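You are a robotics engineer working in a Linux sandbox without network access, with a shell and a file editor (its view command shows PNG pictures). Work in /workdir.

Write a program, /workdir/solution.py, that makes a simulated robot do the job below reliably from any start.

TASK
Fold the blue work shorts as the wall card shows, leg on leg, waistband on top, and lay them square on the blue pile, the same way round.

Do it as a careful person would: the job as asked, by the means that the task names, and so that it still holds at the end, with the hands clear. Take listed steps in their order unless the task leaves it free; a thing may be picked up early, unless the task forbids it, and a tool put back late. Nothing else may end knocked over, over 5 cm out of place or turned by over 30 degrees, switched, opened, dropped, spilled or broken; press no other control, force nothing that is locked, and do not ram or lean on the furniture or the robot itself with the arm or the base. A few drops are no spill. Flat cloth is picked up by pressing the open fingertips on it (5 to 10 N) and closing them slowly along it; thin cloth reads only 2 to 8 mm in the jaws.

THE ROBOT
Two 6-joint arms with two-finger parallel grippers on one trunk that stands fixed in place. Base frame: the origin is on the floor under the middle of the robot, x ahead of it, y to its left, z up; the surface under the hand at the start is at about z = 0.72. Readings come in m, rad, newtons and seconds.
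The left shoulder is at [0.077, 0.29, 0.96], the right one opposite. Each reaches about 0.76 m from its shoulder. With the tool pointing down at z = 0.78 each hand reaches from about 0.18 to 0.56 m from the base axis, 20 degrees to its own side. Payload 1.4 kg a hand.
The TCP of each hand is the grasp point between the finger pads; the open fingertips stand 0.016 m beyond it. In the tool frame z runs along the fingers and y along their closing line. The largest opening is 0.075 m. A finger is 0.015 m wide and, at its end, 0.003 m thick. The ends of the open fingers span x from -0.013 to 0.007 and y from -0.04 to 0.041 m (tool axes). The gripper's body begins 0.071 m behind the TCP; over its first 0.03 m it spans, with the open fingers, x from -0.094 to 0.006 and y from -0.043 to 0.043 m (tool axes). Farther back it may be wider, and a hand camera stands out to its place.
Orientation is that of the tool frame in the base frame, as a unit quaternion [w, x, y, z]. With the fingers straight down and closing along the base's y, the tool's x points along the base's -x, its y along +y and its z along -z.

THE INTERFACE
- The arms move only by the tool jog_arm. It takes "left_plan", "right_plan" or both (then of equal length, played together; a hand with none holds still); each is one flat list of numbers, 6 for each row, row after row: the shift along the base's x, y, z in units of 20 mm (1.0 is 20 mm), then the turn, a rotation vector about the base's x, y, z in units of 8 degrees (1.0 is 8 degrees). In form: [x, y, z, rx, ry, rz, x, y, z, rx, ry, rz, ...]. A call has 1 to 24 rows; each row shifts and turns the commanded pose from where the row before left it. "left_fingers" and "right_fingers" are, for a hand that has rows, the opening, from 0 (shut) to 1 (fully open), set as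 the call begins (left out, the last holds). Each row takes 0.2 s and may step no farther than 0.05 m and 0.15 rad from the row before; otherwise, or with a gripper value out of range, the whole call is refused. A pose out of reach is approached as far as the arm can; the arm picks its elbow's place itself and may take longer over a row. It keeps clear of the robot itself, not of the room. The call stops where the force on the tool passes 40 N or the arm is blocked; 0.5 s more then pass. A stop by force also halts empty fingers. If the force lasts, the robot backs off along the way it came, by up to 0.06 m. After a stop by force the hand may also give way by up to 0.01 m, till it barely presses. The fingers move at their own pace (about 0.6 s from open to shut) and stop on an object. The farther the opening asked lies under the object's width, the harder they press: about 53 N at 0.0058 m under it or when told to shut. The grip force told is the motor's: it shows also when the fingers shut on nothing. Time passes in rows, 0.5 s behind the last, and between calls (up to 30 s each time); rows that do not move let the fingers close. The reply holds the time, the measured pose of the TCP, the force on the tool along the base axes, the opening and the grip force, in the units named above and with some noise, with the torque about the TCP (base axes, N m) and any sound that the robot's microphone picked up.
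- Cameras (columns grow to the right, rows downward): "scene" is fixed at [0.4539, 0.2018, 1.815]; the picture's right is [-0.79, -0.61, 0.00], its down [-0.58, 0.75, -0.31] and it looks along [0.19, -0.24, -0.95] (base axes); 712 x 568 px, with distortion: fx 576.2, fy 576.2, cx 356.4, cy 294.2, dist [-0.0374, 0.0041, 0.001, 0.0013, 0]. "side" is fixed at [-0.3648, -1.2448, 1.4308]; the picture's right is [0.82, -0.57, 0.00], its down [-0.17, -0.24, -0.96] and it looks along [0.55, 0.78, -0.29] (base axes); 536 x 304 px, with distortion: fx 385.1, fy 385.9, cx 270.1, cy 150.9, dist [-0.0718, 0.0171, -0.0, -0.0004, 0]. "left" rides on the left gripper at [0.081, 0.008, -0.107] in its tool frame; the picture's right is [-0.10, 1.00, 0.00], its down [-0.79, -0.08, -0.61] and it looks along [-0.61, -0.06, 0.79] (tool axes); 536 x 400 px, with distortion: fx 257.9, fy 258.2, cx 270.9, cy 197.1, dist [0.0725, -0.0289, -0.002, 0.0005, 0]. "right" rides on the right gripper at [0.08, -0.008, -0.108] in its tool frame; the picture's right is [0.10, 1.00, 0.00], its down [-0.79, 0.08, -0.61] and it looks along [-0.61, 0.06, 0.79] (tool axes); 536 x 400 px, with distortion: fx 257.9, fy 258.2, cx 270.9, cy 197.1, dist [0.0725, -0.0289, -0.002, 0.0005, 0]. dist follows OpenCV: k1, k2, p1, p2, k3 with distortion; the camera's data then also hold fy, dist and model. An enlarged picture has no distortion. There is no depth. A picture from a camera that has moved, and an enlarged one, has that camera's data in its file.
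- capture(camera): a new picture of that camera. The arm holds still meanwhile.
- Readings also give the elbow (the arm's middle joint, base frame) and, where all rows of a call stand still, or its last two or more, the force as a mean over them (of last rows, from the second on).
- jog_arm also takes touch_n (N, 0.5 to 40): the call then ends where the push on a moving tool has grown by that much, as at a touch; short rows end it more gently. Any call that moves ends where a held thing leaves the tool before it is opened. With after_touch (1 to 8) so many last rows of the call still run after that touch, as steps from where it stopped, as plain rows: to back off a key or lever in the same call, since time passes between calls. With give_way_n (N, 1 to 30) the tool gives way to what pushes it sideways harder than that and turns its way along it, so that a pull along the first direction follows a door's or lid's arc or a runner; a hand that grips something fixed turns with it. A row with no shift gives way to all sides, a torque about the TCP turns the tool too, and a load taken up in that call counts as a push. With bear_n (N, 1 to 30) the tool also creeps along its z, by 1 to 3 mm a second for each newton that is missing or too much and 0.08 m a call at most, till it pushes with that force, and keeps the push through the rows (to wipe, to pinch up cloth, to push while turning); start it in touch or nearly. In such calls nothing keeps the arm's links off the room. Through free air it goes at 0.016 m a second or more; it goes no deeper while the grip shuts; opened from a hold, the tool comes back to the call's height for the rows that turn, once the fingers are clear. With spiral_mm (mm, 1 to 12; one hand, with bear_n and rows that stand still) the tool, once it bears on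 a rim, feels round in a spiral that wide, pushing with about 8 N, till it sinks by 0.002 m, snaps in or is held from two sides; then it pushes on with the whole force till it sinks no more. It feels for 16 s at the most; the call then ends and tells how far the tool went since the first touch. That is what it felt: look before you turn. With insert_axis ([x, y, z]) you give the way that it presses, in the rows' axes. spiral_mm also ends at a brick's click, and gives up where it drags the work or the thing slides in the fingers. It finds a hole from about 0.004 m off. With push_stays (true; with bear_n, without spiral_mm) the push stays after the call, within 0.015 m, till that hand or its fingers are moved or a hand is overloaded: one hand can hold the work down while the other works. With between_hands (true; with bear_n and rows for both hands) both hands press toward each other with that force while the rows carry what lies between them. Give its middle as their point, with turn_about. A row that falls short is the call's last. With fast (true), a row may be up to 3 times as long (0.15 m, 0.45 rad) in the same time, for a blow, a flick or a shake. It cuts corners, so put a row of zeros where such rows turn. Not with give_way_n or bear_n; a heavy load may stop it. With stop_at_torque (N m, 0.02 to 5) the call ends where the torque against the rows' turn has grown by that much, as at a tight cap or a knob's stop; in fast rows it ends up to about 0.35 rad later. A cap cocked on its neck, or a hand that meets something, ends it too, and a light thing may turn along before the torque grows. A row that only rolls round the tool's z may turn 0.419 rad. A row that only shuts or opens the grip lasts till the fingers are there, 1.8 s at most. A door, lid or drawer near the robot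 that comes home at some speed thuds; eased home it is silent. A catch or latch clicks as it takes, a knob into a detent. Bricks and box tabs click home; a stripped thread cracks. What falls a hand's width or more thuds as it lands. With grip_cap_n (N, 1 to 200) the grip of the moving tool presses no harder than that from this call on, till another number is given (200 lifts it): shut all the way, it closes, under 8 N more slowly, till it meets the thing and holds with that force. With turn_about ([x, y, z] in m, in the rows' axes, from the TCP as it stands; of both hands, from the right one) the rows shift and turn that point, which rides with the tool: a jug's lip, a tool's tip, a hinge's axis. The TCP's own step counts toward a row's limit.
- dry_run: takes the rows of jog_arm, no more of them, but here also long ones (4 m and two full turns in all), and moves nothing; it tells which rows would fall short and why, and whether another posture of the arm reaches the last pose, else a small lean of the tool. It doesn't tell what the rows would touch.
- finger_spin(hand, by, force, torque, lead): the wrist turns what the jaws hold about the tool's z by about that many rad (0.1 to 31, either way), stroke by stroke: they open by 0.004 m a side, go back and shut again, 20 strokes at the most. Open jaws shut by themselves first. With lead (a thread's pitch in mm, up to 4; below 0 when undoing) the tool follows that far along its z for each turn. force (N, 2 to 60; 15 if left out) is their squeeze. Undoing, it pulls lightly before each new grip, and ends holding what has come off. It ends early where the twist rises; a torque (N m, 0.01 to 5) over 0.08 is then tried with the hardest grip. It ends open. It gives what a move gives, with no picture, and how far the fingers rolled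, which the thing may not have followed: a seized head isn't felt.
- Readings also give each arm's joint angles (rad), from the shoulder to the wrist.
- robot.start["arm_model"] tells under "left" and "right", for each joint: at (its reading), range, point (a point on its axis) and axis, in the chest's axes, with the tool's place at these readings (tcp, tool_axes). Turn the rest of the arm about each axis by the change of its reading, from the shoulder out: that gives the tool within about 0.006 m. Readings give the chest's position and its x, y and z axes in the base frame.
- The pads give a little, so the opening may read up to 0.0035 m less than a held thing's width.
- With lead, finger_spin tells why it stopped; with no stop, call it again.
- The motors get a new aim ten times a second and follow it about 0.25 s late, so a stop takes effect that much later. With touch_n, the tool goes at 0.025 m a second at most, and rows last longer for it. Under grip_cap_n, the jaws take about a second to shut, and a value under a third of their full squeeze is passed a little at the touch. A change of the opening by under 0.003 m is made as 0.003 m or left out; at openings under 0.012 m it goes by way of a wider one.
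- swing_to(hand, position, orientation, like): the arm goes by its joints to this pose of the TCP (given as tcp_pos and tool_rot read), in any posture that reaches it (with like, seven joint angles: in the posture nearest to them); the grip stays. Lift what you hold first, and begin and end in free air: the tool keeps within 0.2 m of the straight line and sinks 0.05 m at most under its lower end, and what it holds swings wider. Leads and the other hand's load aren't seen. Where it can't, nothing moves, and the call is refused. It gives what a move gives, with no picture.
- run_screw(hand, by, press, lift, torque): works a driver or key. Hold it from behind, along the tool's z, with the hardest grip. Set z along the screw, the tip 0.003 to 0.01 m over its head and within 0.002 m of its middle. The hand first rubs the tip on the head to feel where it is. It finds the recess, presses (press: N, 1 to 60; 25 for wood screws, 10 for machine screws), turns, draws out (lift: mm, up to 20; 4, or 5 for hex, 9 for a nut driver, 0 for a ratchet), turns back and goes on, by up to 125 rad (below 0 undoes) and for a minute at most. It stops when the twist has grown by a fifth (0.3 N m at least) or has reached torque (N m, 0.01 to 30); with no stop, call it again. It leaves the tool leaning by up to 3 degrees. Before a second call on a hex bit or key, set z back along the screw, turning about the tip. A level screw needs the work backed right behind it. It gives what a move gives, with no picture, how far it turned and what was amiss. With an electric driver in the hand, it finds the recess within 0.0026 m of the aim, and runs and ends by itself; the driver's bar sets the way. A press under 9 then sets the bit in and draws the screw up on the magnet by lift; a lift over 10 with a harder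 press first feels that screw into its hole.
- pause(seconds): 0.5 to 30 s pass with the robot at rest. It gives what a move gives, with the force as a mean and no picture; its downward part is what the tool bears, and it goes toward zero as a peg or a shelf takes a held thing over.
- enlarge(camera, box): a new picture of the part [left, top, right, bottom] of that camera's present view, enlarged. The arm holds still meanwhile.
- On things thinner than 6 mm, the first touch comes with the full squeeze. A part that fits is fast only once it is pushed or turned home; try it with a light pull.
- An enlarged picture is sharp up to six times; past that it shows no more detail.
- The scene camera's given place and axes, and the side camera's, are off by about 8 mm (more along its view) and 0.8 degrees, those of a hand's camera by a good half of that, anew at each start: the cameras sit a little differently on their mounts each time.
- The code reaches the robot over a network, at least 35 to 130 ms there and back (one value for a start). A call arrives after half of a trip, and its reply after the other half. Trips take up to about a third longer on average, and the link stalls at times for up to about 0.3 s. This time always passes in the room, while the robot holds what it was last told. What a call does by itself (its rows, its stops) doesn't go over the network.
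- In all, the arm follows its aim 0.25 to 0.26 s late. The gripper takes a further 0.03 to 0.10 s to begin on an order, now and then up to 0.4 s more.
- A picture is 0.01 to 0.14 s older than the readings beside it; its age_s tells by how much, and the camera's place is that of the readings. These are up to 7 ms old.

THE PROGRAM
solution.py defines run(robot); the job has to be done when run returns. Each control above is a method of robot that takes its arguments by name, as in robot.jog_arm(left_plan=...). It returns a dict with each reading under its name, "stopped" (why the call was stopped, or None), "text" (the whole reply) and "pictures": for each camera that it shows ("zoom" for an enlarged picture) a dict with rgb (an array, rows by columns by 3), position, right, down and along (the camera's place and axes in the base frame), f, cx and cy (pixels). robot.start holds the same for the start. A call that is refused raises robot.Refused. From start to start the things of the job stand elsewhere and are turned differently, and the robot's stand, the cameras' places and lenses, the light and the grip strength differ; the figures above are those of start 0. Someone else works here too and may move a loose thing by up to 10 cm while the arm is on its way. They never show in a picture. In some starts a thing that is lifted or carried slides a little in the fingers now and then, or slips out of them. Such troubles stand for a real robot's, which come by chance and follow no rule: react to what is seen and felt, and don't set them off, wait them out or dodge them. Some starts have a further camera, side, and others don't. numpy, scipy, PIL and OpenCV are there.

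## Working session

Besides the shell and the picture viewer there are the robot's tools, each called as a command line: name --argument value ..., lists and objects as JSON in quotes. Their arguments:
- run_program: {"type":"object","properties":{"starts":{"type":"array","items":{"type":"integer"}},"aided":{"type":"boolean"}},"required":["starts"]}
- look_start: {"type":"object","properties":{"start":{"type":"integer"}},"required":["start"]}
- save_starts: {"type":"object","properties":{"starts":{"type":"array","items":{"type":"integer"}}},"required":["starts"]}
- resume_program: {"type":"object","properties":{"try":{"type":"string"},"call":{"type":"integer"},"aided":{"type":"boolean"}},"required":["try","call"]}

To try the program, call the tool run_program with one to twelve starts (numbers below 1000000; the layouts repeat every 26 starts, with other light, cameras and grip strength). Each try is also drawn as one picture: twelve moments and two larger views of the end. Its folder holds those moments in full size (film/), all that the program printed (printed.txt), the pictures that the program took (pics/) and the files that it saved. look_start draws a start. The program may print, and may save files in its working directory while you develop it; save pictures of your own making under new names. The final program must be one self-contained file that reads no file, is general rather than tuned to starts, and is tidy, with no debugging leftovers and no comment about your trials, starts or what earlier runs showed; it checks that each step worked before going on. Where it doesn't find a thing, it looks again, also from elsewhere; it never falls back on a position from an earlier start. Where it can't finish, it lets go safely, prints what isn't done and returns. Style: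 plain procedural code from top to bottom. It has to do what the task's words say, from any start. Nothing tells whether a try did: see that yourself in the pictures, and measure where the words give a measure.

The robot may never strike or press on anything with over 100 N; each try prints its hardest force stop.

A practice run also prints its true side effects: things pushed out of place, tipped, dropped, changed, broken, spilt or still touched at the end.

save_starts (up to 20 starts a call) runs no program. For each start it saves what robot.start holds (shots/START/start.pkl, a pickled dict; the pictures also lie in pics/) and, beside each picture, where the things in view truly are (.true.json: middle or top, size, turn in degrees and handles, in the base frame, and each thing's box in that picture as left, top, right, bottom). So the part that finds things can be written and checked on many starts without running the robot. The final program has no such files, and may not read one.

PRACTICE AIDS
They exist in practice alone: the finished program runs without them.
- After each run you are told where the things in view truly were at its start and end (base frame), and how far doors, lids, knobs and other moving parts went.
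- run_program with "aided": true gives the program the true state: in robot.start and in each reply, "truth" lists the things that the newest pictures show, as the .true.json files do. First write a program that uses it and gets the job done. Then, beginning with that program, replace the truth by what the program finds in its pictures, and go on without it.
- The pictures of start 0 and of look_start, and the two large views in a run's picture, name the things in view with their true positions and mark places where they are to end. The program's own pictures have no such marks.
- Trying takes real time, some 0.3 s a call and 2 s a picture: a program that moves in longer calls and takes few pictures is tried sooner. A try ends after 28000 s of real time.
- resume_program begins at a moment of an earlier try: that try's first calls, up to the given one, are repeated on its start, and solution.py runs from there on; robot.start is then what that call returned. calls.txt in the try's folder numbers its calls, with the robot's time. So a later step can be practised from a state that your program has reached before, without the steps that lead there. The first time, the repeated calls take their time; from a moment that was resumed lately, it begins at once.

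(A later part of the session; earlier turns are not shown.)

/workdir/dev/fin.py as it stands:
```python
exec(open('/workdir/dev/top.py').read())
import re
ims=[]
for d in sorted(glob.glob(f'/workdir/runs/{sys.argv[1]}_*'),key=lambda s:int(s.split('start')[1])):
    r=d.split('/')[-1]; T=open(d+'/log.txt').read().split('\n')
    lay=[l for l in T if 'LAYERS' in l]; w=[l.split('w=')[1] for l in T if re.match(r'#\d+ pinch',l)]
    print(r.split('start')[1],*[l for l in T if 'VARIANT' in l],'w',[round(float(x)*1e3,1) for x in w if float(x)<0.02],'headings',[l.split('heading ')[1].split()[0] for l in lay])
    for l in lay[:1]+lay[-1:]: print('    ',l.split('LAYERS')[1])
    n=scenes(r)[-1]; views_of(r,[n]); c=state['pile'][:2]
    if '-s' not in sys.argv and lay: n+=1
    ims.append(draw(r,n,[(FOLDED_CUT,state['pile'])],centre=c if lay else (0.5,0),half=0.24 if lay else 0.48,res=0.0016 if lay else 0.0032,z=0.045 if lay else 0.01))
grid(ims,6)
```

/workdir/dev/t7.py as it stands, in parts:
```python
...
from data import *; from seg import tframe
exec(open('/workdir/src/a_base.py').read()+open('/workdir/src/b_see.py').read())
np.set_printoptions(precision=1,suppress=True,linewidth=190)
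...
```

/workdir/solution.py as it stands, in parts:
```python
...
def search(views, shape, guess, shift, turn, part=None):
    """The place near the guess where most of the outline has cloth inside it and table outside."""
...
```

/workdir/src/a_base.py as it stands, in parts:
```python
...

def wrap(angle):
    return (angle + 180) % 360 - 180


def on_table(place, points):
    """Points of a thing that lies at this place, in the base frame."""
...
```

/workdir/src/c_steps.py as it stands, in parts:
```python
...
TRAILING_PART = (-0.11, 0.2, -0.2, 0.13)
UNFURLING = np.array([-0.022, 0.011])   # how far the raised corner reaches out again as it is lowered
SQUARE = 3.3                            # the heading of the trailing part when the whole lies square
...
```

run_program --starts '[30,33,34,37,39,40,42,43,53,54,55,61]' --aided true

```text
start 30: the program ran to its end; ended at 228 s after 170 calls; force stops 0; side effects: none; picture: runs/052_start30/film.png
truly, at the start (base frame, m): blue work shorts middle [0.503, 0.071, 0.723], its own corners (two of the hem, then the upper outer ends) [[0.268, 0.39, 0.727], [0.262, -0.244, 0.726], [0.743, -0.129, 0.727], [0.746, 0.263, 0.731]], the middle of its top edge [0.745, 0.069, 0.722], 100% lying open; folded blue work shorts middle [0.471, 0.628, 0.744], turned -86.0 degrees; folded blue work shorts middle [0.452, 0.627, 0.728], turned -89.0 degrees
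truly, at the end (base frame, m): blue work shorts middle [0.461, 0.65, 0.761], its own corners (two of the hem, then the upper outer ends) [[0.521, 0.465, 0.756], [0.552, 0.481, 0.75], [0.611, 0.604, 0.754], [0.608, 0.605, 0.767]], the middle of its top edge [0.598, 0.794, 0.765], 32% lying open; folded blue work shorts middle [0.471, 0.628, 0.744], turned -86.0 degrees; folded blue work shorts middle [0.452, 0.627, 0.728], turned -89.0 degrees; door lever middle [-0.011, 0.866, 1.021], turned to -0.0 degrees (shut 0.0, open 40.0)
truly, parts that move: door lever turns from 0 (shut) to 40 (open) degrees: -0 at the start, -0 to -0 on the way, -0 at the end
The shorts lie folded on the pile.

start 33: the program ran to its end; ended at 222 s after 170 calls; force stops 0; side effects: none; picture: runs/052_start33/film.png
truly, at the start (base frame, m): blue work shorts middle [0.461, 0.01, 0.723], its own corners (two of the hem, then the upper outer ends) [[0.231, 0.332, 0.726], [0.216, -0.302, 0.726], [0.698, -0.194, 0.727], [0.706, 0.199, 0.731]], the middle of its top edge [0.703, 0.005, 0.722], 100% lying open
truly, at the end (base frame, m): blue work shorts middle [0.411, 0.588, 0.761], its own corners (two of the hem, then the upper outer ends) [[0.45, 0.412, 0.754], [0.487, 0.413, 0.752], [0.556, 0.51, 0.757], [0.559, 0.527, 0.77]], the middle of its top edge [0.569, 0.707, 0.757], 31% lying open; folded blue work shorts middle [0.421, 0.562, 0.744], turned -96.0 degrees; folded blue work shorts middle [0.403, 0.57, 0.728], turned -99.0 degrees; door lever middle [-0.011, 0.816, 1.021], turned to -0.0 degrees (shut 0.0, open 40.0)
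truly, parts that move: door lever turns from 0 (shut) to 40 (open) degrees: -0 at the start, -0 to -0 on the way, -0 at the end
# 142 fold_in_half True ["right hand out of reach, approached as far as the arm can: row 21 (row 21: the arm would meet the robot's body; short by 0.006 m and 0.0 rad)"]
The shorts lie folded on the pile.

start 34: the program ran to its end; ended at 233 s after 170 calls; force stops 0; side effects: none; picture: runs/052_start34/film.png
truly, at the start (base frame, m): blue work shorts middle [0.447, -0.024, 0.723], its own corners (two of the hem, then the upper outer ends) [[0.211, 0.294, 0.726], [0.208, -0.34, 0.726], [0.688, -0.223, 0.727], [0.689, 0.169, 0.731]], the middle of its top edge [0.689, -0.025, 0.722], 100% lying open; folded blue work shorts middle [0.419, 0.497, 0.744], turned -86.0 degrees; folded blue work shorts middle [0.4, 0.496, 0.728], turned -89.0 degrees
truly, at the end (base frame, m): blue work shorts middle [0.405, 0.524, 0.761], its own corners (two of the hem, then the upper outer ends) [[0.46, 0.336, 0.76], [0.497, 0.364, 0.757], [0.557, 0.474, 0.754], [0.555, 0.472, 0.765]], the middle of its top edge [0.549, 0.662, 0.768], 32% lying open; folded blue work shorts middle [0.419, 0.497, 0.744], turned -86.0 degrees; folded blue work shorts middle [0.4, 0.496, 0.728], turned -89.0 degrees
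truly, parts that move: door lever turns from 0 (shut) to 40 (open) degrees: -0 at the start, -0 to -0 on the way, -0 at the end
The shorts lie folded on the pile.

start 37: the program ran to its end; ended at 224 s after 170 calls; force stops 0; side effects: none; picture: runs/052_start37/film.png
truly, at the start (base frame, m): blue work shorts middle [0.421, 0.045, 0.723], its own corners (two of the hem, then the upper outer ends) [[0.183, 0.362, 0.726], [0.183, -0.272, 0.726], [0.663, -0.153, 0.727], [0.662, 0.24, 0.731]], the middle of its top edge [0.663, 0.045, 0.722], 100% lying open; folded blue work shorts middle [0.394, 0.563, 0.744], turned -82.0 degrees; folded blue work shorts middle [0.376, 0.564, 0.728], turned -84.0 degrees
truly, at the end (base frame, m): blue work shorts middle [0.39, 0.578, 0.761], its own corners (two of the hem, then the upper outer ends) [[0.486, 0.422, 0.743], [0.519, 0.446, 0.742], [0.544, 0.536, 0.754], [0.538, 0.557, 0.772]], the middle of its top edge [0.504, 0.73, 0.758], 31% lying open; folded blue work shorts middle [0.394, 0.564, 0.744], turned -82.0 degrees; folded blue work shorts middle [0.376, 0.564, 0.728], turned -84.0 degrees
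truly, parts that move: door lever turns from 0 (shut) to 40 (open) degrees: -0 at the start, -0 to -0 on the way, -0 at the end
The shorts lie folded on the pile.

start 39: the program ran to its end; ended at 223 s after 170 calls; force stops 0; side effects: none; picture: runs/052_start39/film.png
truly, at the start (base frame, m): blue work shorts middle [0.462, -0.086, 0.723], its own corners (two of the hem, then the upper outer ends) [[0.215, 0.224, 0.726], [0.234, -0.41, 0.726], [0.709, -0.277, 0.727], [0.697, 0.115, 0.731]], the middle of its top edge [0.704, -0.079, 0.722], 100% lying open
truly, at the end (base frame, m): blue work shorts middle [0.305, 0.5, 0.761], its own corners (two of the hem, then the upper outer ends) [[0.364, 0.315, 0.759], [0.401, 0.338, 0.758], [0.452, 0.453, 0.755], [0.457, 0.452, 0.771]], the middle of its top edge [0.448, 0.637, 0.771], 32% lying open; folded blue work shorts middle [0.33, 0.48, 0.744], turned -86.0 degrees; folded blue work shorts middle [0.311, 0.478, 0.728], turned -89.0 degrees
truly, parts that move: door lever turns from 0 (shut) to 40 (open) degrees: -0 at the start, -0 to -0 on the way, -0 at the end
The shorts lie folded on the pile.

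start 40: the program ran to its end; ended at 237 s after 170 calls; force stops 0; side effects: none; picture: runs/052_start40/film.png
truly, at the start (base frame, m): blue work shorts middle [0.455, -0.021, 0.723], its own corners (two of the hem, then the upper outer ends) [[0.215, 0.294, 0.726], [0.22, -0.34, 0.726], [0.698, -0.217, 0.727], [0.694, 0.175, 0.731]], the middle of its top edge [0.697, -0.019, 0.722], 100% lying open
truly, at the end (base frame, m): blue work shorts middle [0.344, 0.522, 0.761], its own corners (two of the hem, then the upper outer ends) [[0.385, 0.343, 0.752], [0.411, 0.34, 0.761], [0.5, 0.456, 0.756], [0.49, 0.465, 0.772]], the middle of its top edge [0.499, 0.65, 0.76], 32% lying open; folded blue work shorts middle [0.362, 0.5, 0.744], turned -90.0 degrees; folded blue work shorts middle [0.342, 0.498, 0.728], turned -93.0 degrees
truly, parts that move: door lever turns from 0 (shut) to 40 (open) degrees: -0 at the start, -0 to -0 on the way, -0 at the end
The shorts lie folded on the pile.

start 42: the program ran to its end; ended at 223 s after 170 calls; force stops 0; side effects: none; picture: runs/052_start42/film.png
truly, at the start (base frame, m): blue work shorts middle [0.455, 0.017, 0.723], its own corners (two of the hem, then the upper outer ends) [[0.207, 0.326, 0.727], [0.228, -0.308, 0.726], [0.703, -0.173, 0.727], [0.689, 0.219, 0.731]], the middle of its top edge [0.697, 0.025, 0.722], 100% lying open; folded blue work shorts middle [0.36, 0.554, 0.744], turned -87.0 degrees; folded blue work shorts middle [0.34, 0.552, 0.728], turned -90.0 degrees
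truly, at the end (base frame, m): blue work shorts middle [0.341, 0.58, 0.761], its own corners (two of the hem, then the upper outer ends) [[0.408, 0.421, 0.753], [0.423, 0.406, 0.765], [0.495, 0.519, 0.757], [0.492, 0.529, 0.771]], the middle of its top edge [0.491, 0.713, 0.761], 31% lying open; folded blue work shorts middle [0.36, 0.554, 0.744], turned -87.0 degrees; folded blue work shorts middle [0.34, 0.552, 0.728], turned -90.0 degrees
truly, parts that move: door lever turns from 0 (shut) to 40 (open) degrees: -0 at the start, -0 to -0 on the way, -0 at the end
The shorts lie folded on the pile.

start 43: the program ran to its end; ended at 232 s after 170 calls; force stops 0; side effects: none; picture: runs/052_start43/film.png
truly, at the start (base frame, m): blue work shorts middle [0.471, -0.055, 0.723], its own corners (two of the hem, then the upper outer ends) [[0.233, 0.262, 0.726], [0.233, -0.372, 0.726], [0.712, -0.254, 0.727], [0.712, 0.139, 0.731]], the middle of its top edge [0.713, -0.055, 0.722], 100% lying open; folded blue work shorts middle [0.441, 0.457, 0.744], turned -91.0 degrees
truly, at the end (base frame, m): blue work shorts middle [0.425, 0.487, 0.761], its own corners (two of the hem, then the upper outer ends) [[0.475, 0.302, 0.754], [0.499, 0.309, 0.758], [0.579, 0.43, 0.756], [0.571, 0.431, 0.769]], the middle of its top edge [0.576, 0.622, 0.765], 31% lying open; folded blue work shorts middle [0.441, 0.457, 0.744], turned -91.0 degrees; folded blue work shorts middle [0.421, 0.457, 0.728], turned -93.0 degrees; door lever middle [-0.011, 0.716, 1.021], turned to -0.0 degrees (shut 0.0, open 40.0)
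truly, parts that move: door lever turns from 0 (shut) to 40 (open) degrees: -0 at the start, -0 to -0 on the way, -0 at the end
The shorts lie folded on the pile.

start 53: the program ran to its end; ended at 229 s after 170 calls; force stops 0; side effects: none; picture: runs/052_start53/film.png
truly, at the start (base frame, m): blue work shorts middle [0.457, -0.032, 0.723], its own corners (two of the hem, then the upper outer ends) [[0.203, 0.272, 0.727], [0.236, -0.361, 0.726], [0.708, -0.218, 0.727], [0.688, 0.174, 0.731]], the middle of its top edge [0.699, -0.02, 0.722], 100% lying open; folded blue work shorts middle [0.486, 0.506, 0.744], turned -86.0 degrees
truly, at the end (base frame, m): blue work shorts middle [0.47, 0.535, 0.761], its own corners (two of the hem, then the upper outer ends) [[0.53, 0.349, 0.756], [0.555, 0.361, 0.761], [0.623, 0.49, 0.756], [0.62, 0.49, 0.769]], the middle of its top edge [0.61, 0.68, 0.764], 32% lying open; folded blue work shorts middle [0.486, 0.506, 0.744], turned -86.0 degrees; folded blue work shorts middle [0.467, 0.505, 0.728], turned -89.0 degrees; door lever middle [-0.011, 0.766, 1.021], turned to -0.0 degrees (shut 0.0, open 40.0)
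truly, parts that move: door lever turns from 0 (shut) to 40 (open) degrees: -0 at the start, -0 to -0 on the way, -0 at the end
The shorts lie folded on the pile.

start 54: the program ran to its end; ended at 231 s after 170 calls; force stops 0; side effects: none; picture: runs/052_start54/film.png
truly, at the start (base frame, m): blue work shorts middle [0.459, -0.123, 0.723], its own corners (two of the hem, then the upper outer ends) [[0.221, 0.194, 0.726], [0.222, -0.441, 0.726], [0.701, -0.321, 0.727], [0.7, 0.072, 0.731]], the middle of its top edge [0.701, -0.123, 0.722], 100% lying open
truly, at the end (base frame, m): blue work shorts middle [0.404, 0.47, 0.761], its own corners (two of the hem, then the upper outer ends) [[0.47, 0.289, 0.76], [0.498, 0.305, 0.756], [0.56, 0.427, 0.751], [0.552, 0.424, 0.77]], the middle of its top edge [0.542, 0.612, 0.767], 32% lying open; folded blue work shorts middle [0.419, 0.443, 0.744], turned -89.0 degrees; folded blue work shorts middle [0.4, 0.44, 0.728], turned -91.0 degrees; door lever middle [-0.011, 0.666, 1.021], turned to -0.0 degrees (shut 0.0, open 40.0)
truly, parts that move: door lever turns from 0 (shut) to 40 (open) degrees: -0 at the start, -0 to -0 on the way, -0 at the end
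The shorts lie folded on the pile.

start 55: the program ran to its end; ended at 218 s after 170 calls; force stops 0; side effects: none; picture: runs/052_start55/film.png
truly, at the start (base frame, m): blue work shorts middle [0.477, 0.014, 0.723], its own corners (two of the hem, then the upper outer ends) [[0.225, 0.32, 0.726], [0.254, -0.314, 0.726], [0.727, -0.173, 0.727], [0.709, 0.219, 0.731]], the middle of its top edge [0.719, 0.025, 0.722], 100% lying open; folded blue work shorts middle [0.489, 0.534, 0.744], turned -99.0 degrees; folded blue work shorts middle [0.473, 0.544, 0.728], turned -102.0 degrees
truly, at the end (base frame, m): blue work shorts middle [0.481, 0.567, 0.761], its own corners (two of the hem, then the upper outer ends) [[0.522, 0.385, 0.755], [0.539, 0.387, 0.764], [0.615, 0.48, 0.756], [0.615, 0.491, 0.768]], the middle of its top edge [0.648, 0.672, 0.761], 31% lying open; folded blue work shorts middle [0.489, 0.534, 0.744], turned -99.0 degrees; folded blue work shorts middle [0.473, 0.544, 0.728], turned -102.0 degrees
truly, parts that move: door lever turns from 0 (shut) to 40 (open) degrees: -0 at the start, -0 to -0 on the way, -0 at the end
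The shorts lie folded on the pile.

start 61: the program ran to its end; ended at 234 s after 170 calls; force stops 0; side effects: none; picture: runs/052_start61/film.png
truly, at the start (base frame, m): blue work shorts middle [0.496, 0.024, 0.723], its own corners (two of the hem, then the upper outer ends) [[0.252, 0.336, 0.726], [0.264, -0.298, 0.726], [0.741, -0.17, 0.727], [0.733, 0.223, 0.731]], the middle of its top edge [0.738, 0.028, 0.722], 100% lying open; folded blue work shorts middle [0.388, 0.592, 0.744], turned -88.0 degrees; folded blue work shorts middle [0.369, 0.589, 0.728], turned -91.0 degrees
truly, at the end (base frame, m): blue work shorts middle [0.375, 0.625, 0.761], its own corners (two of the hem, then the upper outer ends) [[0.431, 0.434, 0.763], [0.455, 0.451, 0.761], [0.527, 0.587, 0.753], [0.525, 0.572, 0.762]], the middle of its top edge [0.514, 0.767, 0.768], 32% lying open; folded blue work shorts middle [0.388, 0.592, 0.744], turned -88.0 degrees; folded blue work shorts middle [0.369, 0.589, 0.728], turned -91.0 degrees; door lever middle [-0.011, 0.816, 1.021], turned to -0.0 degrees (shut 0.0, open 40.0)
truly, parts that move: door lever turns from 0 (shut) to 40 (open) degrees: -0 at the start, -0 to -0 on the way, -0 at the end
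The shorts lie folded on the pile.
```

```bash
cd /workdir; python dev/k11.py 052; grep -h STICKS runs/052_*/log.txt | tr '\n' ' '; grep -h LAYERS runs/052_*/log.txt | grep -v "heading -[2-9][0-9]" | cut -c1-150; python dev/fin.py 052 >/dev/null
```

```text
052_start30  headings [-0.5 -2.  -1.5] edges [16. -8. -1.  7.] size [-19.  11.] mid [ 9. -1.] centre [-8. 23.] nl [-116.  165.] nr [-123. -128.] own [-83. 127.] top 0.782
052_start33  headings [2.5 0.7 0.4] edges [ 9. 12.  2.  2.] size [ -6. -10.] mid [4. 6.] centre [-13.  25.] nl [-130.  156.] nr [-128. -119.] own [-90. 105.] top 0.781
052_start34  headings [-1.9 -2.5 -2.4] edges [ 1. -5.  2.  9.] size [-8.  7.] mid [ 2. -0.] centre [-12.  28.] nl [-126.  167.] nr [-138. -119.] own [-90. 122.] top 0.781
052_start37  headings [3.4 2.  5.6] edges [12.  5.  6. -6.] size [-16. -15.] mid [11. -5.] centre [-2. 14.] nl [-127.  140.] nr [-100. -135.] own [-87.  99.] top 0.784
052_start39  headings [-2.  -0.6 -1.6] edges [ -7.  -8. -10.  -7.] size [-9.  3.] mid [-9. -6.] centre [-24.  22.] nl [-139.  151.] nr [-146. -130.] own [-82. 119.] top 0.779
052_start40  headings [-1.2 -3.3 -4.9] edges [-7. -1. -1.  7.] size [3. 1.] mid [-1.  1.] centre [-18.  22.] nl [-122.  165.] nr [-146. -113.] own [-91. 118.] top 0.782
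052_start42  headings [-2.2 -3.6 -1.7] edges [ 3.  7.  0. 10.] size [-7. -7.] mid [-0.  7.] centre [-18.  27.] nl [-127.  169.] nr [-136. -104.] own [-92. 120.] top 0.783
052_start43  headings [0.7 0.4 0.4] edges [ 4.  4. -1.  9.] size [-6.  5.] mid [2. 6.] centre [-17.  30.] nl [-135.  166.] nr [-133. -117.] own [-87. 121.] top 0.782
052_start53  headings [-0.5 -0.2 -2.4] edges [ 4. -1. -3.  8.] size [-8.  8.] mid [1. 3.] centre [-14.  30.] nl [-124.  166.] nr [-135. -113.] own [-88. 126.] top 0.783
052_start54  headings [3.3 4.  2.8] edges [4. 4. 2. 9.] size [-9. -0.] mid [5. 1.] centre [-15.  27.] nl [-135.  148.] nr [-122. -123.] own [-83. 116.] top 0.781
052_start55  headings [-1.  -1.2  3.9] edges [ 3. 16. -4.  8.] size [ -5. -12.] mid [-3. 12.] centre [-13.  31.] nl [-136.  167.] nr [-117. -114.] own [-91. 118.] top 0.782
052_start61  headings [ 1.7  1.6 -1.4] edges [ 9. -1. -0. 16.] size [-6. 14.] mid [2. 5.] centre [-12.  33.] nl [-123.  163.] nr [-130. -121.] own [-83. 136.] top 0.778
[ 0.2 -0.4 -0.2 -8.   0.5  2.   2.4] [2.  2.2 2.9 5.2 9.  5.1 5. ]
#99 STICKS 4.2 #170 STICKS 10.9 #99 STICKS 3.5 #170 STICKS 12.4 #99 STICKS 2.9 #170 STICKS 6.1 #99 STICKS 7.1 #170 STICKS 28.0 #99 STICKS 5.0 #170 STICKS 10.2 #99 STICKS 4.3 #170 STICKS 7.3 #99 STICKS 4.3 #170 STICKS 7.2 #99 STICKS 3.8 #170 STICKS 7.4 #99 STICKS 2.8 #170 STICKS 7.5 #99 STICKS 2.2 #170 STICKS 5.5 #99 STICKS 3.5 #170 STICKS 6.1 #99 STICKS 10.0 #170 STICKS 10.0 #147 LAYERS hitch [ -94. -376.] B-B' [-33.  24.] A-A' [-2. -0.] B' [  58. -147.] edges [ -73. -533.  -13. -508.] heading -15.3 top 0.798
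#170 LAYERS hitch [-214.  -86.] B-B' [-33. -13.] A-A' [-3.  1.] B' [  58. -149.] edges [16. -8. -1.  7.] heading 2.2 top 0.782
#147 LAYERS hitch [   3. -347.] B-B' [-48.  37.] A-A' [ 4. 14.] B' [  61. -140.] edges [  26. -498.   95. -472.] heading -18.7 top 0.794
#170 LAYERS hitch [-147. -119.] B-B' [-37.  -2.] A-A' [ 3. 17.] B' [  62. -140.] edges [ 9. 12.  2.  2.] heading 4.6 top 0.781
#147 LAYERS hitch [ -41. -350.] B-B' [-39.   4.] A-A' [-3. -6.] B' [  61. -141.] edges [ -26. -506.   52. -481.] heading -19.5 top 0.787
#170 LAYERS hitch [-162.  -89.] B-B' [-39. -25.] A-A' [-2. -2.] B' [  61. -141.] edges [ 1. -5.  2.  9.] heading 0.5 top 0.781
#147 LAYERS hitch [ -46. -352.] B-B' [-45.  13.] A-A' [-2. 18.] B' [  73. -122.] edges [  -2. -505.   46. -495.] heading -15.3 top 0.787
#170 LAYERS hitch [-147.  -77.] B-B' [-38. -14.] A-A' [ 0. 22.] B' [  71. -127.] edges [12.  5.  6. -6.] heading 8.3 top 0.784
#147 LAYERS hitch [  27. -354.] B-B' [-39.   7.] A-A' [ 7. -7.] B' [  65. -141.] edges [  41. -519.  111. -504.] heading -17.9 top 0.789
#153 LAYERS hitch [  2. -39.] B-B' [-41.   1.] A-A' [ 7. -7.] B' [  64. -142.] edges [   4. -190.   77. -175.] heading -19.2 top 0.827
#170 LAYERS hitch [-79. -93.] B-B' [-39. -19.] A-A' [ 5. -1.] B' [  64. -143.] edges [ -7.  -8. -10.  -7.] heading 1.4 top 0.779
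#170 LAYERS hitch [-97. -97.] B-B' [-26.   3.] A-A' [-10.   9.] B' [  52. -151.] edges [-7. -1. -1.  7.] heading -0.8 top 0.782
#170 LAYERS hitch [-96. -96.] B-B' [-14.  16.] A-A' [-3. 10.] B' [  57. -146.] edges [ 3.  7.  0. 10.] heading -0.8 top 0.783
#170 LAYERS hitch [-169. -101.] B-B' [-24.  -7.] A-A' [-8.  1.] B' [  54. -152.] edges [ 4.  4. -1.  9.] heading 2.1 top 0.782
#170 LAYERS hitch [-225.  -87.] B-B' [-26. -10.] A-A' [-3.  0.] B' [  55. -153.] edges [ 4. -1. -3.  8.] heading 1.1 top 0.783
#170 LAYERS hitch [-149.  -93.] B-B' [-30. -13.] A-A' [-8. -2.] B' [  57. -146.] edges [4. 4. 2. 9.] heading 5.6 top 0.781
#147 LAYERS hitch [ -36. -352.] B-B' [-42.  34.] A-A' [ 1. 11.] B' [  62. -141.] edges [   3. -507.   57. -478.] heading -18.2 top 0.789
#170 LAYERS hitch [-207. -137.] B-B' [-17.  -4.] A-A' [-1. 11.] B' [  63. -141.] edges [ 3. 16. -4.  8.] heading 2.2 top 0.782
#147 LAYERS hitch [  -4. -354.] B-B' [-21.  12.] A-A' [ 36. -20.] B' [  72. -158.] edges [   6. -505.   68. -480.] heading -18.4 top 0.793
#170 LAYERS hitch [-122.  -96.] B-B' [-25. -15.] A-A' [ -3. -15.] B' [  53. -155.] edges [ 9. -1. -0. 16.] heading 2.7 top 0.778
```

View /workdir/out/a.png

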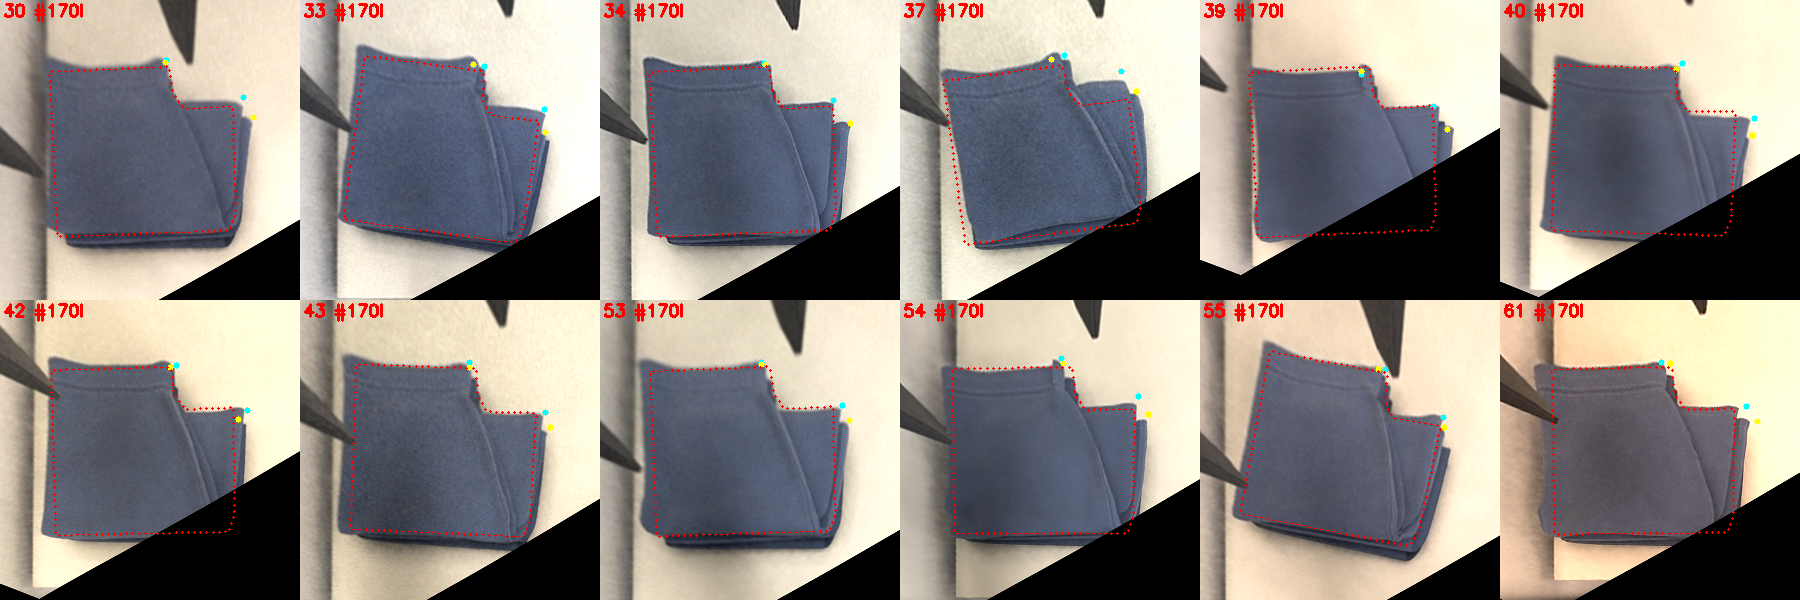

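```bash
cd /workdir; for r in 046_start0 050_start26 052_start30; do grep -h "^RIDGE\|^LANDINGS\|strip = pinch" runs/$r/solution.py | cut -c1-170; done; python dev/k11.py 046 | tail -1; python - <<'E'
import glob,re,numpy as np
for R in('037','046','050','052'):
    a=[]
    for d in glob.glob(f'/workdir/runs/{R}_*'):
        l=[l for l in open(d+'/log.txt') if 'LAYERS' in l]
        if l: a.append(np.concatenate([np.array(x.split(),float) for x in re.findall(r'\[(.*?)\]',l[-1])[1:4]]))
    a=np.array(a); print(R,len(a),"B-B', A-A', B'",a.mean(0).round(),a.std(0).round(),np.sort(a[:,1]))
E
```

```text
LANDINGS = {'left': np.array([0.451, -0.182]), 'right': np.array([0.030, -0.297])}
RIDGE = np.array([0.210, -0.140])       # the middle of the second fold
    strip = pinch(strip, find_strip, lambda place: on_ridge(on_table(place, RIDGE), place[2], 0, 0), 1, 9, 0.005)
LANDINGS = {'left': np.array([0.451, -0.182]), 'right': np.array([0.030, -0.297])}
RIDGE = np.array([0.210, -0.140])       # the middle of the second fold
    strip = pinch(state['shorts'], find_strip, lambda place: on_ridge(on_table(place, RIDGE), place[2] + 1.2, 0, 0), 1, 9, 0.005)
LANDINGS = {'left': np.array([0.451, -0.182]), 'right': np.array([0.030, -0.297])}
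RIDGE = np.array([0.209, -0.140])       # the middle of the second fold
    strip = pinch(state['shorts'], find_strip, lambda place: on_ridge(on_table(place, RIDGE), place[2] + 1, 0, 0), 1, 9, 0.005)
[-2.9 -3.3 -6.  -4.4  5.1 -8.  -6.6] [2.6 2.8 1.8 7.7 9.  4.  6.1]
037 12 B-B', A-A', B' [ -31.  -13.   -7.    5.   53. -147.] [11. 11.  7. 12.  8.  9.] [-35. -22. -20. -20. -19. -15. -13.  -7.  -5.  -3.   1.   7.]
046 12 B-B', A-A', B' [ -27.   -6.   -1.    5.   55. -153.] [13.  6.  6. 11.  6.  8.] [-15. -11. -10. -10.  -7.  -7.  -6.  -4.  -4.  -2.   3.   7.]
050 12 B-B', A-A', B' [ -27.   -8.   -3.    6.   60. -143.] [11.  9.  7. 14.  5.  8.] [-20. -18. -15. -14. -14. -11. -10.  -8.  -4.   1.   7.   8.]
052 12 B-B', A-A', B' [ -29.   -9.   -3.    4.   59. -145.] [ 8. 10.  4. 10.  5.  7.] [-25. -19. -15. -14. -13. -13. -10.  -7.  -4.  -2.   3.  16.]
```

```bash
cd /workdir; cp -r src /tmp/src_052; python - <<'E'
p='src/c_steps.py'; s=open(p).read()
s=s.replace("RIDGE = np.array([0.209, -0.140])","RIDGE = np.array([0.206, -0.140])")
s=s.replace("np.array([0.030, -0.297])","np.array([0.030, -0.293])")
s=s.replace("np.array([-0.022, 0.011])","np.array([-0.022, 0.008])")
open(p,'w').write(s)
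E
python dev/mk.py final; python -m pyflakes solution.py 2>&1 | head; python - <<'E'
import ast,re
s=open('/workdir/solution.py').read(); t=ast.parse(s)
names=[n.name for n in t.body if isinstance(n,(ast.FunctionDef,ast.ClassDef))]+[x.id for n in t.body if isinstance(n,ast.Assign) for tg in n.targets for x in ast.walk(tg) if isinstance(x,ast.Name)]
print('unused:',[n for n in names if len(re.findall(r'\b'+n+r'\b',s))<2]); print(len(s.split('\n')),'lines; longest',max(map(len,s.split('\n'))))
print([l.strip() for l in s.split('\n') if re.search(r'open\(|truth|print\(|start \d|trial',l)])
E
grep -n -B3 -A2 "^# -----" solution.py | head -50; ls runs/052_start30/film runs/052_start30/pics | head -30
```

```text
python3.13: No module named pyflakes
unused: ['wrap']
896 lines; longest 140
["print('The shorts lie folded on the pile.')", 'print(f\'Not done: {", ".join(to_do)}; {trouble}.\')']
48-    """The cloth has left the fingers."""
49-
50-
51:# ---------------------------------------------------------------- geometry
52-
53-def turned(vector):
--
104-    return points, normals * np.sign(outside(outline, points + 0.001 * normals))[:, None]
105-
106-
107:# ---------------------------------------------------------------- the arms
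108-
109-def forward(hand, q):
--
242-    return True
243-
244-
245:# ---------------------------------------------------------------- seeing
246-
247-def blueness(rgb, blur):
--
437-    return places, [np.mean(np.abs(misses(x, [view])) < 1.5) if len(view['rays']) else 0 for view in thinned]
438-
439-
440:# ---------------------------------------------------------------- small actions
441-
442-def look(cameras=('scene',) + HANDS):
--
570-    return step()
571-
572-
573:# ---------------------------------------------------------------- the steps
574-
575-# Parts of the spread shorts: (u from, u to, v from, v to).
runs/052_start30/film:
00_0s.png
01_21s.png
02_49s.png
03_67s.png
04_84s.png
05_101s.png
06_116s.png
07_134s.png
08_159s.png
09_186s.png
10_201s.png
11_228s.png

runs/052_start30/pics:
000_left.json
000_left.png
000_right.json
000_right.png
000_scene.json
000_scene.png
000_side.json
000_side.png
001_left.json
001_left.png
002_right.json
002_right.png
004_scene.json
004_scene.png
005_left.json
```

```bash
cd /workdir; python - <<'E'
p='src/a_base.py'; s=open(p).read()
s=s.replace('''def wrap(angle):
    return (angle + 180) % 360 - 180


''','')
open(p,'w').write(s)
E
python dev/mk.py final; grep -c "wrap" solution.py; python -c "import solution; print('ok')"; rm -rf __pycache__; cp solution.py /tmp/final_1.py
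```

```text
0
ok
```

run_program --starts '[20,21,22,23,24,25,106,113,115,116,156,161]'

```text
start 20: the program ran to its end; ended at 225 s after 170 calls; force stops 0; side effects: none; picture: runs/053_start20/film.png
truly, at the start (base frame, m): blue work shorts middle [0.478, 0.015, 0.723], its own corners (two of the hem, then the upper outer ends) [[0.25, 0.339, 0.726], [0.23, -0.294, 0.726], [0.713, -0.191, 0.727], [0.725, 0.202, 0.731]], the middle of its top edge [0.72, 0.007, 0.722], 100% lying open; folded blue work shorts middle [0.434, 0.56, 0.744], turned -93.0 degrees; folded blue work shorts middle [0.414, 0.563, 0.728], turned -96.0 degrees
truly, at the end (base frame, m): blue work shorts middle [0.42, 0.587, 0.761], its own corners (two of the hem, then the upper outer ends) [[0.478, 0.425, 0.754], [0.491, 0.405, 0.765], [0.568, 0.517, 0.757], [0.567, 0.53, 0.772]], the middle of its top edge [0.574, 0.713, 0.759], 31% lying open; folded blue work shorts middle [0.434, 0.56, 0.744], turned -93.0 degrees; folded blue work shorts middle [0.414, 0.563, 0.728], turned -96.0 degrees; door lever middle [-0.011, 0.816, 1.021], turned to -0.0 degrees (shut 0.0, open 40.0)
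truly, parts that move: door lever turns from 0 (shut) to 40 (open) degrees: -0 at the start, -0 to -0 on the way, -0 at the end
The shorts lie folded on the pile.

start 21: the program ran to its end; ended at 223 s after 170 calls; force stops 0; side effects: none; picture: runs/053_start21/film.png
truly, at the start (base frame, m): blue work shorts middle [0.511, -0.121, 0.723], its own corners (two of the hem, then the upper outer ends) [[0.272, 0.195, 0.726], [0.275, -0.439, 0.726], [0.753, -0.318, 0.727], [0.751, 0.075, 0.731]], the middle of its top edge [0.753, -0.12, 0.722], 100% lying open
truly, at the end (base frame, m): blue work shorts middle [0.384, 0.463, 0.761], its own corners (two of the hem, then the upper outer ends) [[0.453, 0.309, 0.753], [0.467, 0.292, 0.771], [0.543, 0.4, 0.758], [0.535, 0.419, 0.77]], the middle of its top edge [0.534, 0.593, 0.756], 31% lying open; folded blue work shorts middle [0.399, 0.435, 0.744], turned -89.0 degrees; folded blue work shorts middle [0.379, 0.432, 0.728], turned -91.0 degrees; door lever middle [-0.011, 0.666, 1.021], turned to -0.0 degrees (shut 0.0, open 40.0)
truly, parts that move: door lever turns from 0 (shut) to 40 (open) degrees: -0 at the start, -0 to -0 on the way, -0 at the end
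The shorts lie folded on the pile.

start 22: the program ran to its end; ended at 222 s after 170 calls; force stops 0; side effects: none; picture: runs/053_start22/film.png
truly, at the start (base frame, m): blue work shorts middle [0.421, -0.055, 0.723], its own corners (two of the hem, then the upper outer ends) [[0.183, 0.262, 0.726], [0.183, -0.372, 0.726], [0.662, -0.254, 0.727], [0.662, 0.139, 0.731]], the middle of its top edge [0.663, -0.055, 0.722], 100% lying open; folded blue work shorts middle [0.394, 0.471, 0.744], turned -81.0 degrees; folded blue work shorts middle [0.376, 0.472, 0.728], turned -84.0 degrees
truly, at the end (base frame, m): blue work shorts middle [0.374, 0.493, 0.761], its own corners (two of the hem, then the upper outer ends) [[0.448, 0.321, 0.753], [0.485, 0.338, 0.757], [0.533, 0.451, 0.757], [0.531, 0.469, 0.771]], the middle of its top edge [0.502, 0.644, 0.757], 32% lying open; folded blue work shorts middle [0.394, 0.471, 0.744], turned -81.0 degrees; folded blue work shorts middle [0.376, 0.472, 0.728], turned -84.0 degrees
truly, parts that move: door lever turns from 0 (shut) to 40 (open) degrees: -0 at the start, -0 to -0 on the way, -0 at the end
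The shorts lie folded on the pile.

start 23: the program ran to its end; ended at 164 s after 110 calls; force stops 0; side effects: none; picture: runs/053_start23/film.png
truly, at the start (base frame, m): blue work shorts middle [0.418, 0.023, 0.723], its own corners (two of the hem, then the upper outer ends) [[0.174, 0.335, 0.726], [0.187, -0.299, 0.726], [0.664, -0.171, 0.726], [0.655, 0.222, 0.731]], the middle of its top edge [0.66, 0.028, 0.722], 100% lying open; folded blue work shorts middle [0.365, 0.561, 0.744], turned -99.0 degrees; folded blue work shorts middle [0.349, 0.571, 0.728], turned -102.0 degrees
truly, at the end (base frame, m): blue work shorts middle [0.444, 0.049, 0.724], its own corners (two of the hem, then the upper outer ends) [[0.244, -0.212, 0.722], [0.734, -0.194, 0.724], [0.62, 0.286, 0.725], [0.247, 0.271, 0.738]], the middle of its top edge [0.425, 0.288, 0.722], 92% lying open; 22 mm equal elbow middle [0.525, -0.555, 1.048], turned -12.0 degrees; parts bin middle [0.57, -0.52, 1.093], turned -90.0 degrees
truly, parts that move: door lever turns from 0 (shut) to 40 (open) degrees: -0 at the start, -0 to -0 on the way, -0 at the end
Not done: folding leg on leg, folding in half, laying square on the pile; the cloth could not be pinched up.

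start 24: the program ran to its end; ended at 222 s after 170 calls; force stops 0; side effects: none; picture: runs/053_start24/film.png
truly, at the start (base frame, m): blue work shorts middle [0.453, -0.144, 0.723], its own corners (two of the hem, then the upper outer ends) [[0.209, 0.168, 0.726], [0.222, -0.466, 0.726], [0.698, -0.337, 0.727], [0.69, 0.055, 0.731]], the middle of its top edge [0.695, -0.139, 0.722], 100% lying open; folded blue work shorts middle [0.376, 0.421, 0.744], turned -86.0 degrees; folded blue work shorts middle [0.357, 0.419, 0.728], turned -89.0 degrees
truly, at the end (base frame, m): blue work shorts middle [0.356, 0.441, 0.761], its own corners (two of the hem, then the upper outer ends) [[0.423, 0.285, 0.754], [0.458, 0.275, 0.753], [0.512, 0.385, 0.757], [0.508, 0.4, 0.77]], the middle of its top edge [0.497, 0.579, 0.756], 32% lying open; folded blue work shorts middle [0.376, 0.421, 0.744], turned -86.0 degrees; folded blue work shorts middle [0.357, 0.419, 0.728], turned -89.0 degrees
truly, parts that move: door lever turns from 0 (shut) to 40 (open) degrees: -0 at the start, -0 to -0 on the way, -0 at the end
The shorts lie folded on the pile.

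start 25: the program ran to its end; ended at 219 s after 170 calls; force stops 0; side effects: none; picture: runs/053_start25/film.png
truly, at the start (base frame, m): blue work shorts middle [0.459, -0.13, 0.723], its own corners (two of the hem, then the upper outer ends) [[0.232, 0.195, 0.727], [0.21, -0.438, 0.727], [0.693, -0.336, 0.727], [0.707, 0.056, 0.731]], the middle of its top edge [0.701, -0.138, 0.722], 100% lying open; folded blue work shorts middle [0.445, 0.401, 0.744], turned -84.0 degrees; folded blue work shorts middle [0.426, 0.401, 0.728], turned -87.0 degrees; 22 mm equal elbow middle [0.554, -0.646, 1.048], turned -106.0 degrees
truly, at the end (base frame, m): blue work shorts middle [0.433, 0.418, 0.76], its own corners (two of the hem, then the upper outer ends) [[0.515, 0.236, 0.752], [0.528, 0.254, 0.76], [0.586, 0.393, 0.754], [0.589, 0.382, 0.766]], the middle of its top edge [0.561, 0.569, 0.773], 32% lying open; folded blue work shorts middle [0.445, 0.401, 0.744], turned -84.0 degrees; folded blue work shorts middle [0.426, 0.401, 0.728], turned -87.0 degrees
truly, parts that move: door lever turns from 0 (shut) to 40 (open) degrees: -0 at the start, -0 to -0 on the way, -0 at the end
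The shorts lie folded on the pile.

start 106: the program ran to its end; ended at 227 s after 170 calls; force stops 0; side effects: none; picture: runs/053_start106/film.png
truly, at the start (base frame, m): blue work shorts middle [0.459, -0.123, 0.723], its own corners (two of the hem, then the upper outer ends) [[0.221, 0.194, 0.726], [0.222, -0.441, 0.726], [0.701, -0.321, 0.727], [0.7, 0.072, 0.731]], the middle of its top edge [0.701, -0.123, 0.722], 100% lying open; folded blue work shorts middle [0.419, 0.443, 0.744], turned -89.0 degrees; folded blue work shorts middle [0.4, 0.44, 0.728], turned -91.0 degrees
truly, at the end (base frame, m): blue work shorts middle [0.404, 0.464, 0.761], its own corners (two of the hem, then the upper outer ends) [[0.462, 0.286, 0.756], [0.484, 0.302, 0.759], [0.564, 0.415, 0.755], [0.559, 0.411, 0.77]], the middle of its top edge [0.551, 0.599, 0.768], 31% lying open; folded blue work shorts middle [0.419, 0.443, 0.744], turned -89.0 degrees; folded blue work shorts middle [0.4, 0.44, 0.728], turned -91.0 degrees; door lever middle [-0.011, 0.666, 1.021], turned to -0.0 degrees (shut 0.0, open 40.0)
truly, parts that move: door lever turns from 0 (shut) to 40 (open) degrees: -0 at the start, -0 to -0 on the way, -0 at the end
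The shorts lie folded on the pile.

start 113: the program ran to its end; ended at 226 s after 170 calls; force stops 0; side effects: none; picture: runs/053_start113/film.png
truly, at the start (base frame, m): blue work shorts middle [0.496, 0.024, 0.723], its own corners (two of the hem, then the upper outer ends) [[0.252, 0.336, 0.726], [0.264, -0.298, 0.726], [0.741, -0.17, 0.727], [0.733, 0.223, 0.731]], the middle of its top edge [0.738, 0.029, 0.722], 100% lying open
truly, at the end (base frame, m): blue work shorts middle [0.375, 0.604, 0.761], its own corners (two of the hem, then the upper outer ends) [[0.443, 0.429, 0.753], [0.458, 0.444, 0.758], [0.542, 0.568, 0.755], [0.53, 0.553, 0.761]], the middle of its top edge [0.517, 0.747, 0.771], 32% lying open; folded blue work shorts middle [0.388, 0.593, 0.744], turned -88.0 degrees; folded blue work shorts middle [0.369, 0.59, 0.728], turned -91.0 degrees; door lever middle [-0.011, 0.816, 1.021], turned to -0.0 degrees (shut 0.0, open 40.0)
truly, parts that move: door lever turns from 0 (shut) to 40 (open) degrees: -0 at the start, -0 to -0 on the way, -0 at the end
The shorts lie folded on the pile.

start 115: the program ran to its end; ended at 232 s after 170 calls; force stops 0; side effects: none; picture: runs/053_start115/film.png
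truly, at the start (base frame, m): blue work shorts middle [0.421, 0.045, 0.723], its own corners (two of the hem, then the upper outer ends) [[0.183, 0.362, 0.726], [0.183, -0.272, 0.726], [0.663, -0.153, 0.727], [0.662, 0.24, 0.731]], the middle of its top edge [0.663, 0.045, 0.722], 100% lying open; 22 mm equal elbow middle [0.504, -0.496, 1.048], turned -106.0 degrees
truly, at the end (base frame, m): blue work shorts middle [0.383, 0.584, 0.762], its own corners (two of the hem, then the upper outer ends) [[0.474, 0.434, 0.753], [0.509, 0.439, 0.758], [0.544, 0.545, 0.756], [0.533, 0.558, 0.77]], the middle of its top edge [0.509, 0.736, 0.758], 31% lying open; folded blue work shorts middle [0.394, 0.564, 0.744], turned -82.0 degrees; folded blue work shorts middle [0.376, 0.564, 0.728], turned -84.0 degrees
truly, parts that move: door lever turns from 0 (shut) to 40 (open) degrees: -0 at the start, -0 to -0 on the way, -0 at the end
The shorts lie folded on the pile.

start 116: the program ran to its end; ended at 227 s after 170 calls; force stops 0; side effects: none; picture: runs/053_start116/film.png
truly, at the start (base frame, m): blue work shorts middle [0.421, -0.055, 0.723], its own corners (two of the hem, then the upper outer ends) [[0.183, 0.262, 0.726], [0.183, -0.372, 0.726], [0.662, -0.254, 0.727], [0.662, 0.139, 0.731]], the middle of its top edge [0.663, -0.055, 0.722], 100% lying open; folded blue work shorts middle [0.412, 0.443, 0.744], turned -100.0 degrees; folded blue work shorts middle [0.397, 0.454, 0.728], turned -103.0 degrees
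truly, at the end (base frame, m): blue work shorts middle [0.4, 0.47, 0.761], its own corners (two of the hem, then the upper outer ends) [[0.412, 0.298, 0.753], [0.435, 0.279, 0.756], [0.547, 0.381, 0.758], [0.54, 0.391, 0.772]], the middle of its top edge [0.574, 0.573, 0.761], 32% lying open; folded blue work shorts middle [0.412, 0.443, 0.744], turned -100.0 degrees; folded blue work shorts middle [0.397, 0.454, 0.728], turned -103.0 degrees
truly, parts that move: door lever turns from 0 (shut) to 40 (open) degrees: -0 at the start, -0 to -0 on the way, -0 at the end
The shorts lie folded on the pile.

start 156: the program ran to its end; ended at 215 s after 170 calls; force stops 0; side effects: none; picture: runs/053_start156/film.png
truly, at the start (base frame, m): blue work shorts middle [0.415, -0.03, 0.723], its own corners (two of the hem, then the upper outer ends) [[0.185, 0.293, 0.727], [0.169, -0.341, 0.727], [0.651, -0.234, 0.727], [0.661, 0.158, 0.731]], the middle of its top edge [0.657, -0.036, 0.722], 100% lying open; folded blue work shorts middle [0.408, 0.53, 0.744], turned -83.0 degrees; folded blue work shorts middle [0.39, 0.53, 0.728], turned -86.0 degrees
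truly, at the end (base frame, m): blue work shorts middle [0.39, 0.543, 0.761], its own corners (two of the hem, then the upper outer ends) [[0.466, 0.379, 0.76], [0.506, 0.402, 0.755], [0.552, 0.496, 0.756], [0.546, 0.509, 0.77]], the middle of its top edge [0.525, 0.69, 0.76], 32% lying open; folded blue work shorts middle [0.408, 0.53, 0.744], turned -83.0 degrees; folded blue work shorts middle [0.39, 0.53, 0.728], turned -86.0 degrees
truly, parts that move: door lever turns from 0 (shut) to 40 (open) degrees: -0 at the start, -0 to -0 on the way, -0 at the end
The shorts lie folded on the pile.

start 161: the program ran to its end; ended at 232 s after 174 calls; force stops 0; side effects: none; picture: runs/053_start161/film.png
truly, at the start (base frame, m): blue work shorts middle [0.548, 0.026, 0.723], its own corners (two of the hem, then the upper outer ends) [[0.315, 0.346, 0.727], [0.306, -0.288, 0.727], [0.787, -0.176, 0.727], [0.792, 0.217, 0.731]], the middle of its top edge [0.79, 0.022, 0.722], 100% lying open
truly, at the end (base frame, m): blue work shorts middle [0.473, 0.599, 0.761], its own corners (two of the hem, then the upper outer ends) [[0.509, 0.409, 0.753], [0.534, 0.417, 0.755], [0.638, 0.552, 0.755], [0.616, 0.538, 0.764]], the middle of its top edge [0.627, 0.733, 0.768], 32% lying open; folded blue work shorts middle [0.485, 0.569, 0.744], turned -93.0 degrees; folded blue work shorts middle [0.464, 0.572, 0.728], turned -96.0 degrees; door lever middle [0.039, 0.816, 1.021], turned to -0.0 degrees (shut 0.0, open 40.0)
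truly, parts that move: door lever turns from 0 (shut) to 40 (open) degrees: -0 at the start, -0 to -0 on the way, -0 at the end
The shorts lie folded on the pile.
```

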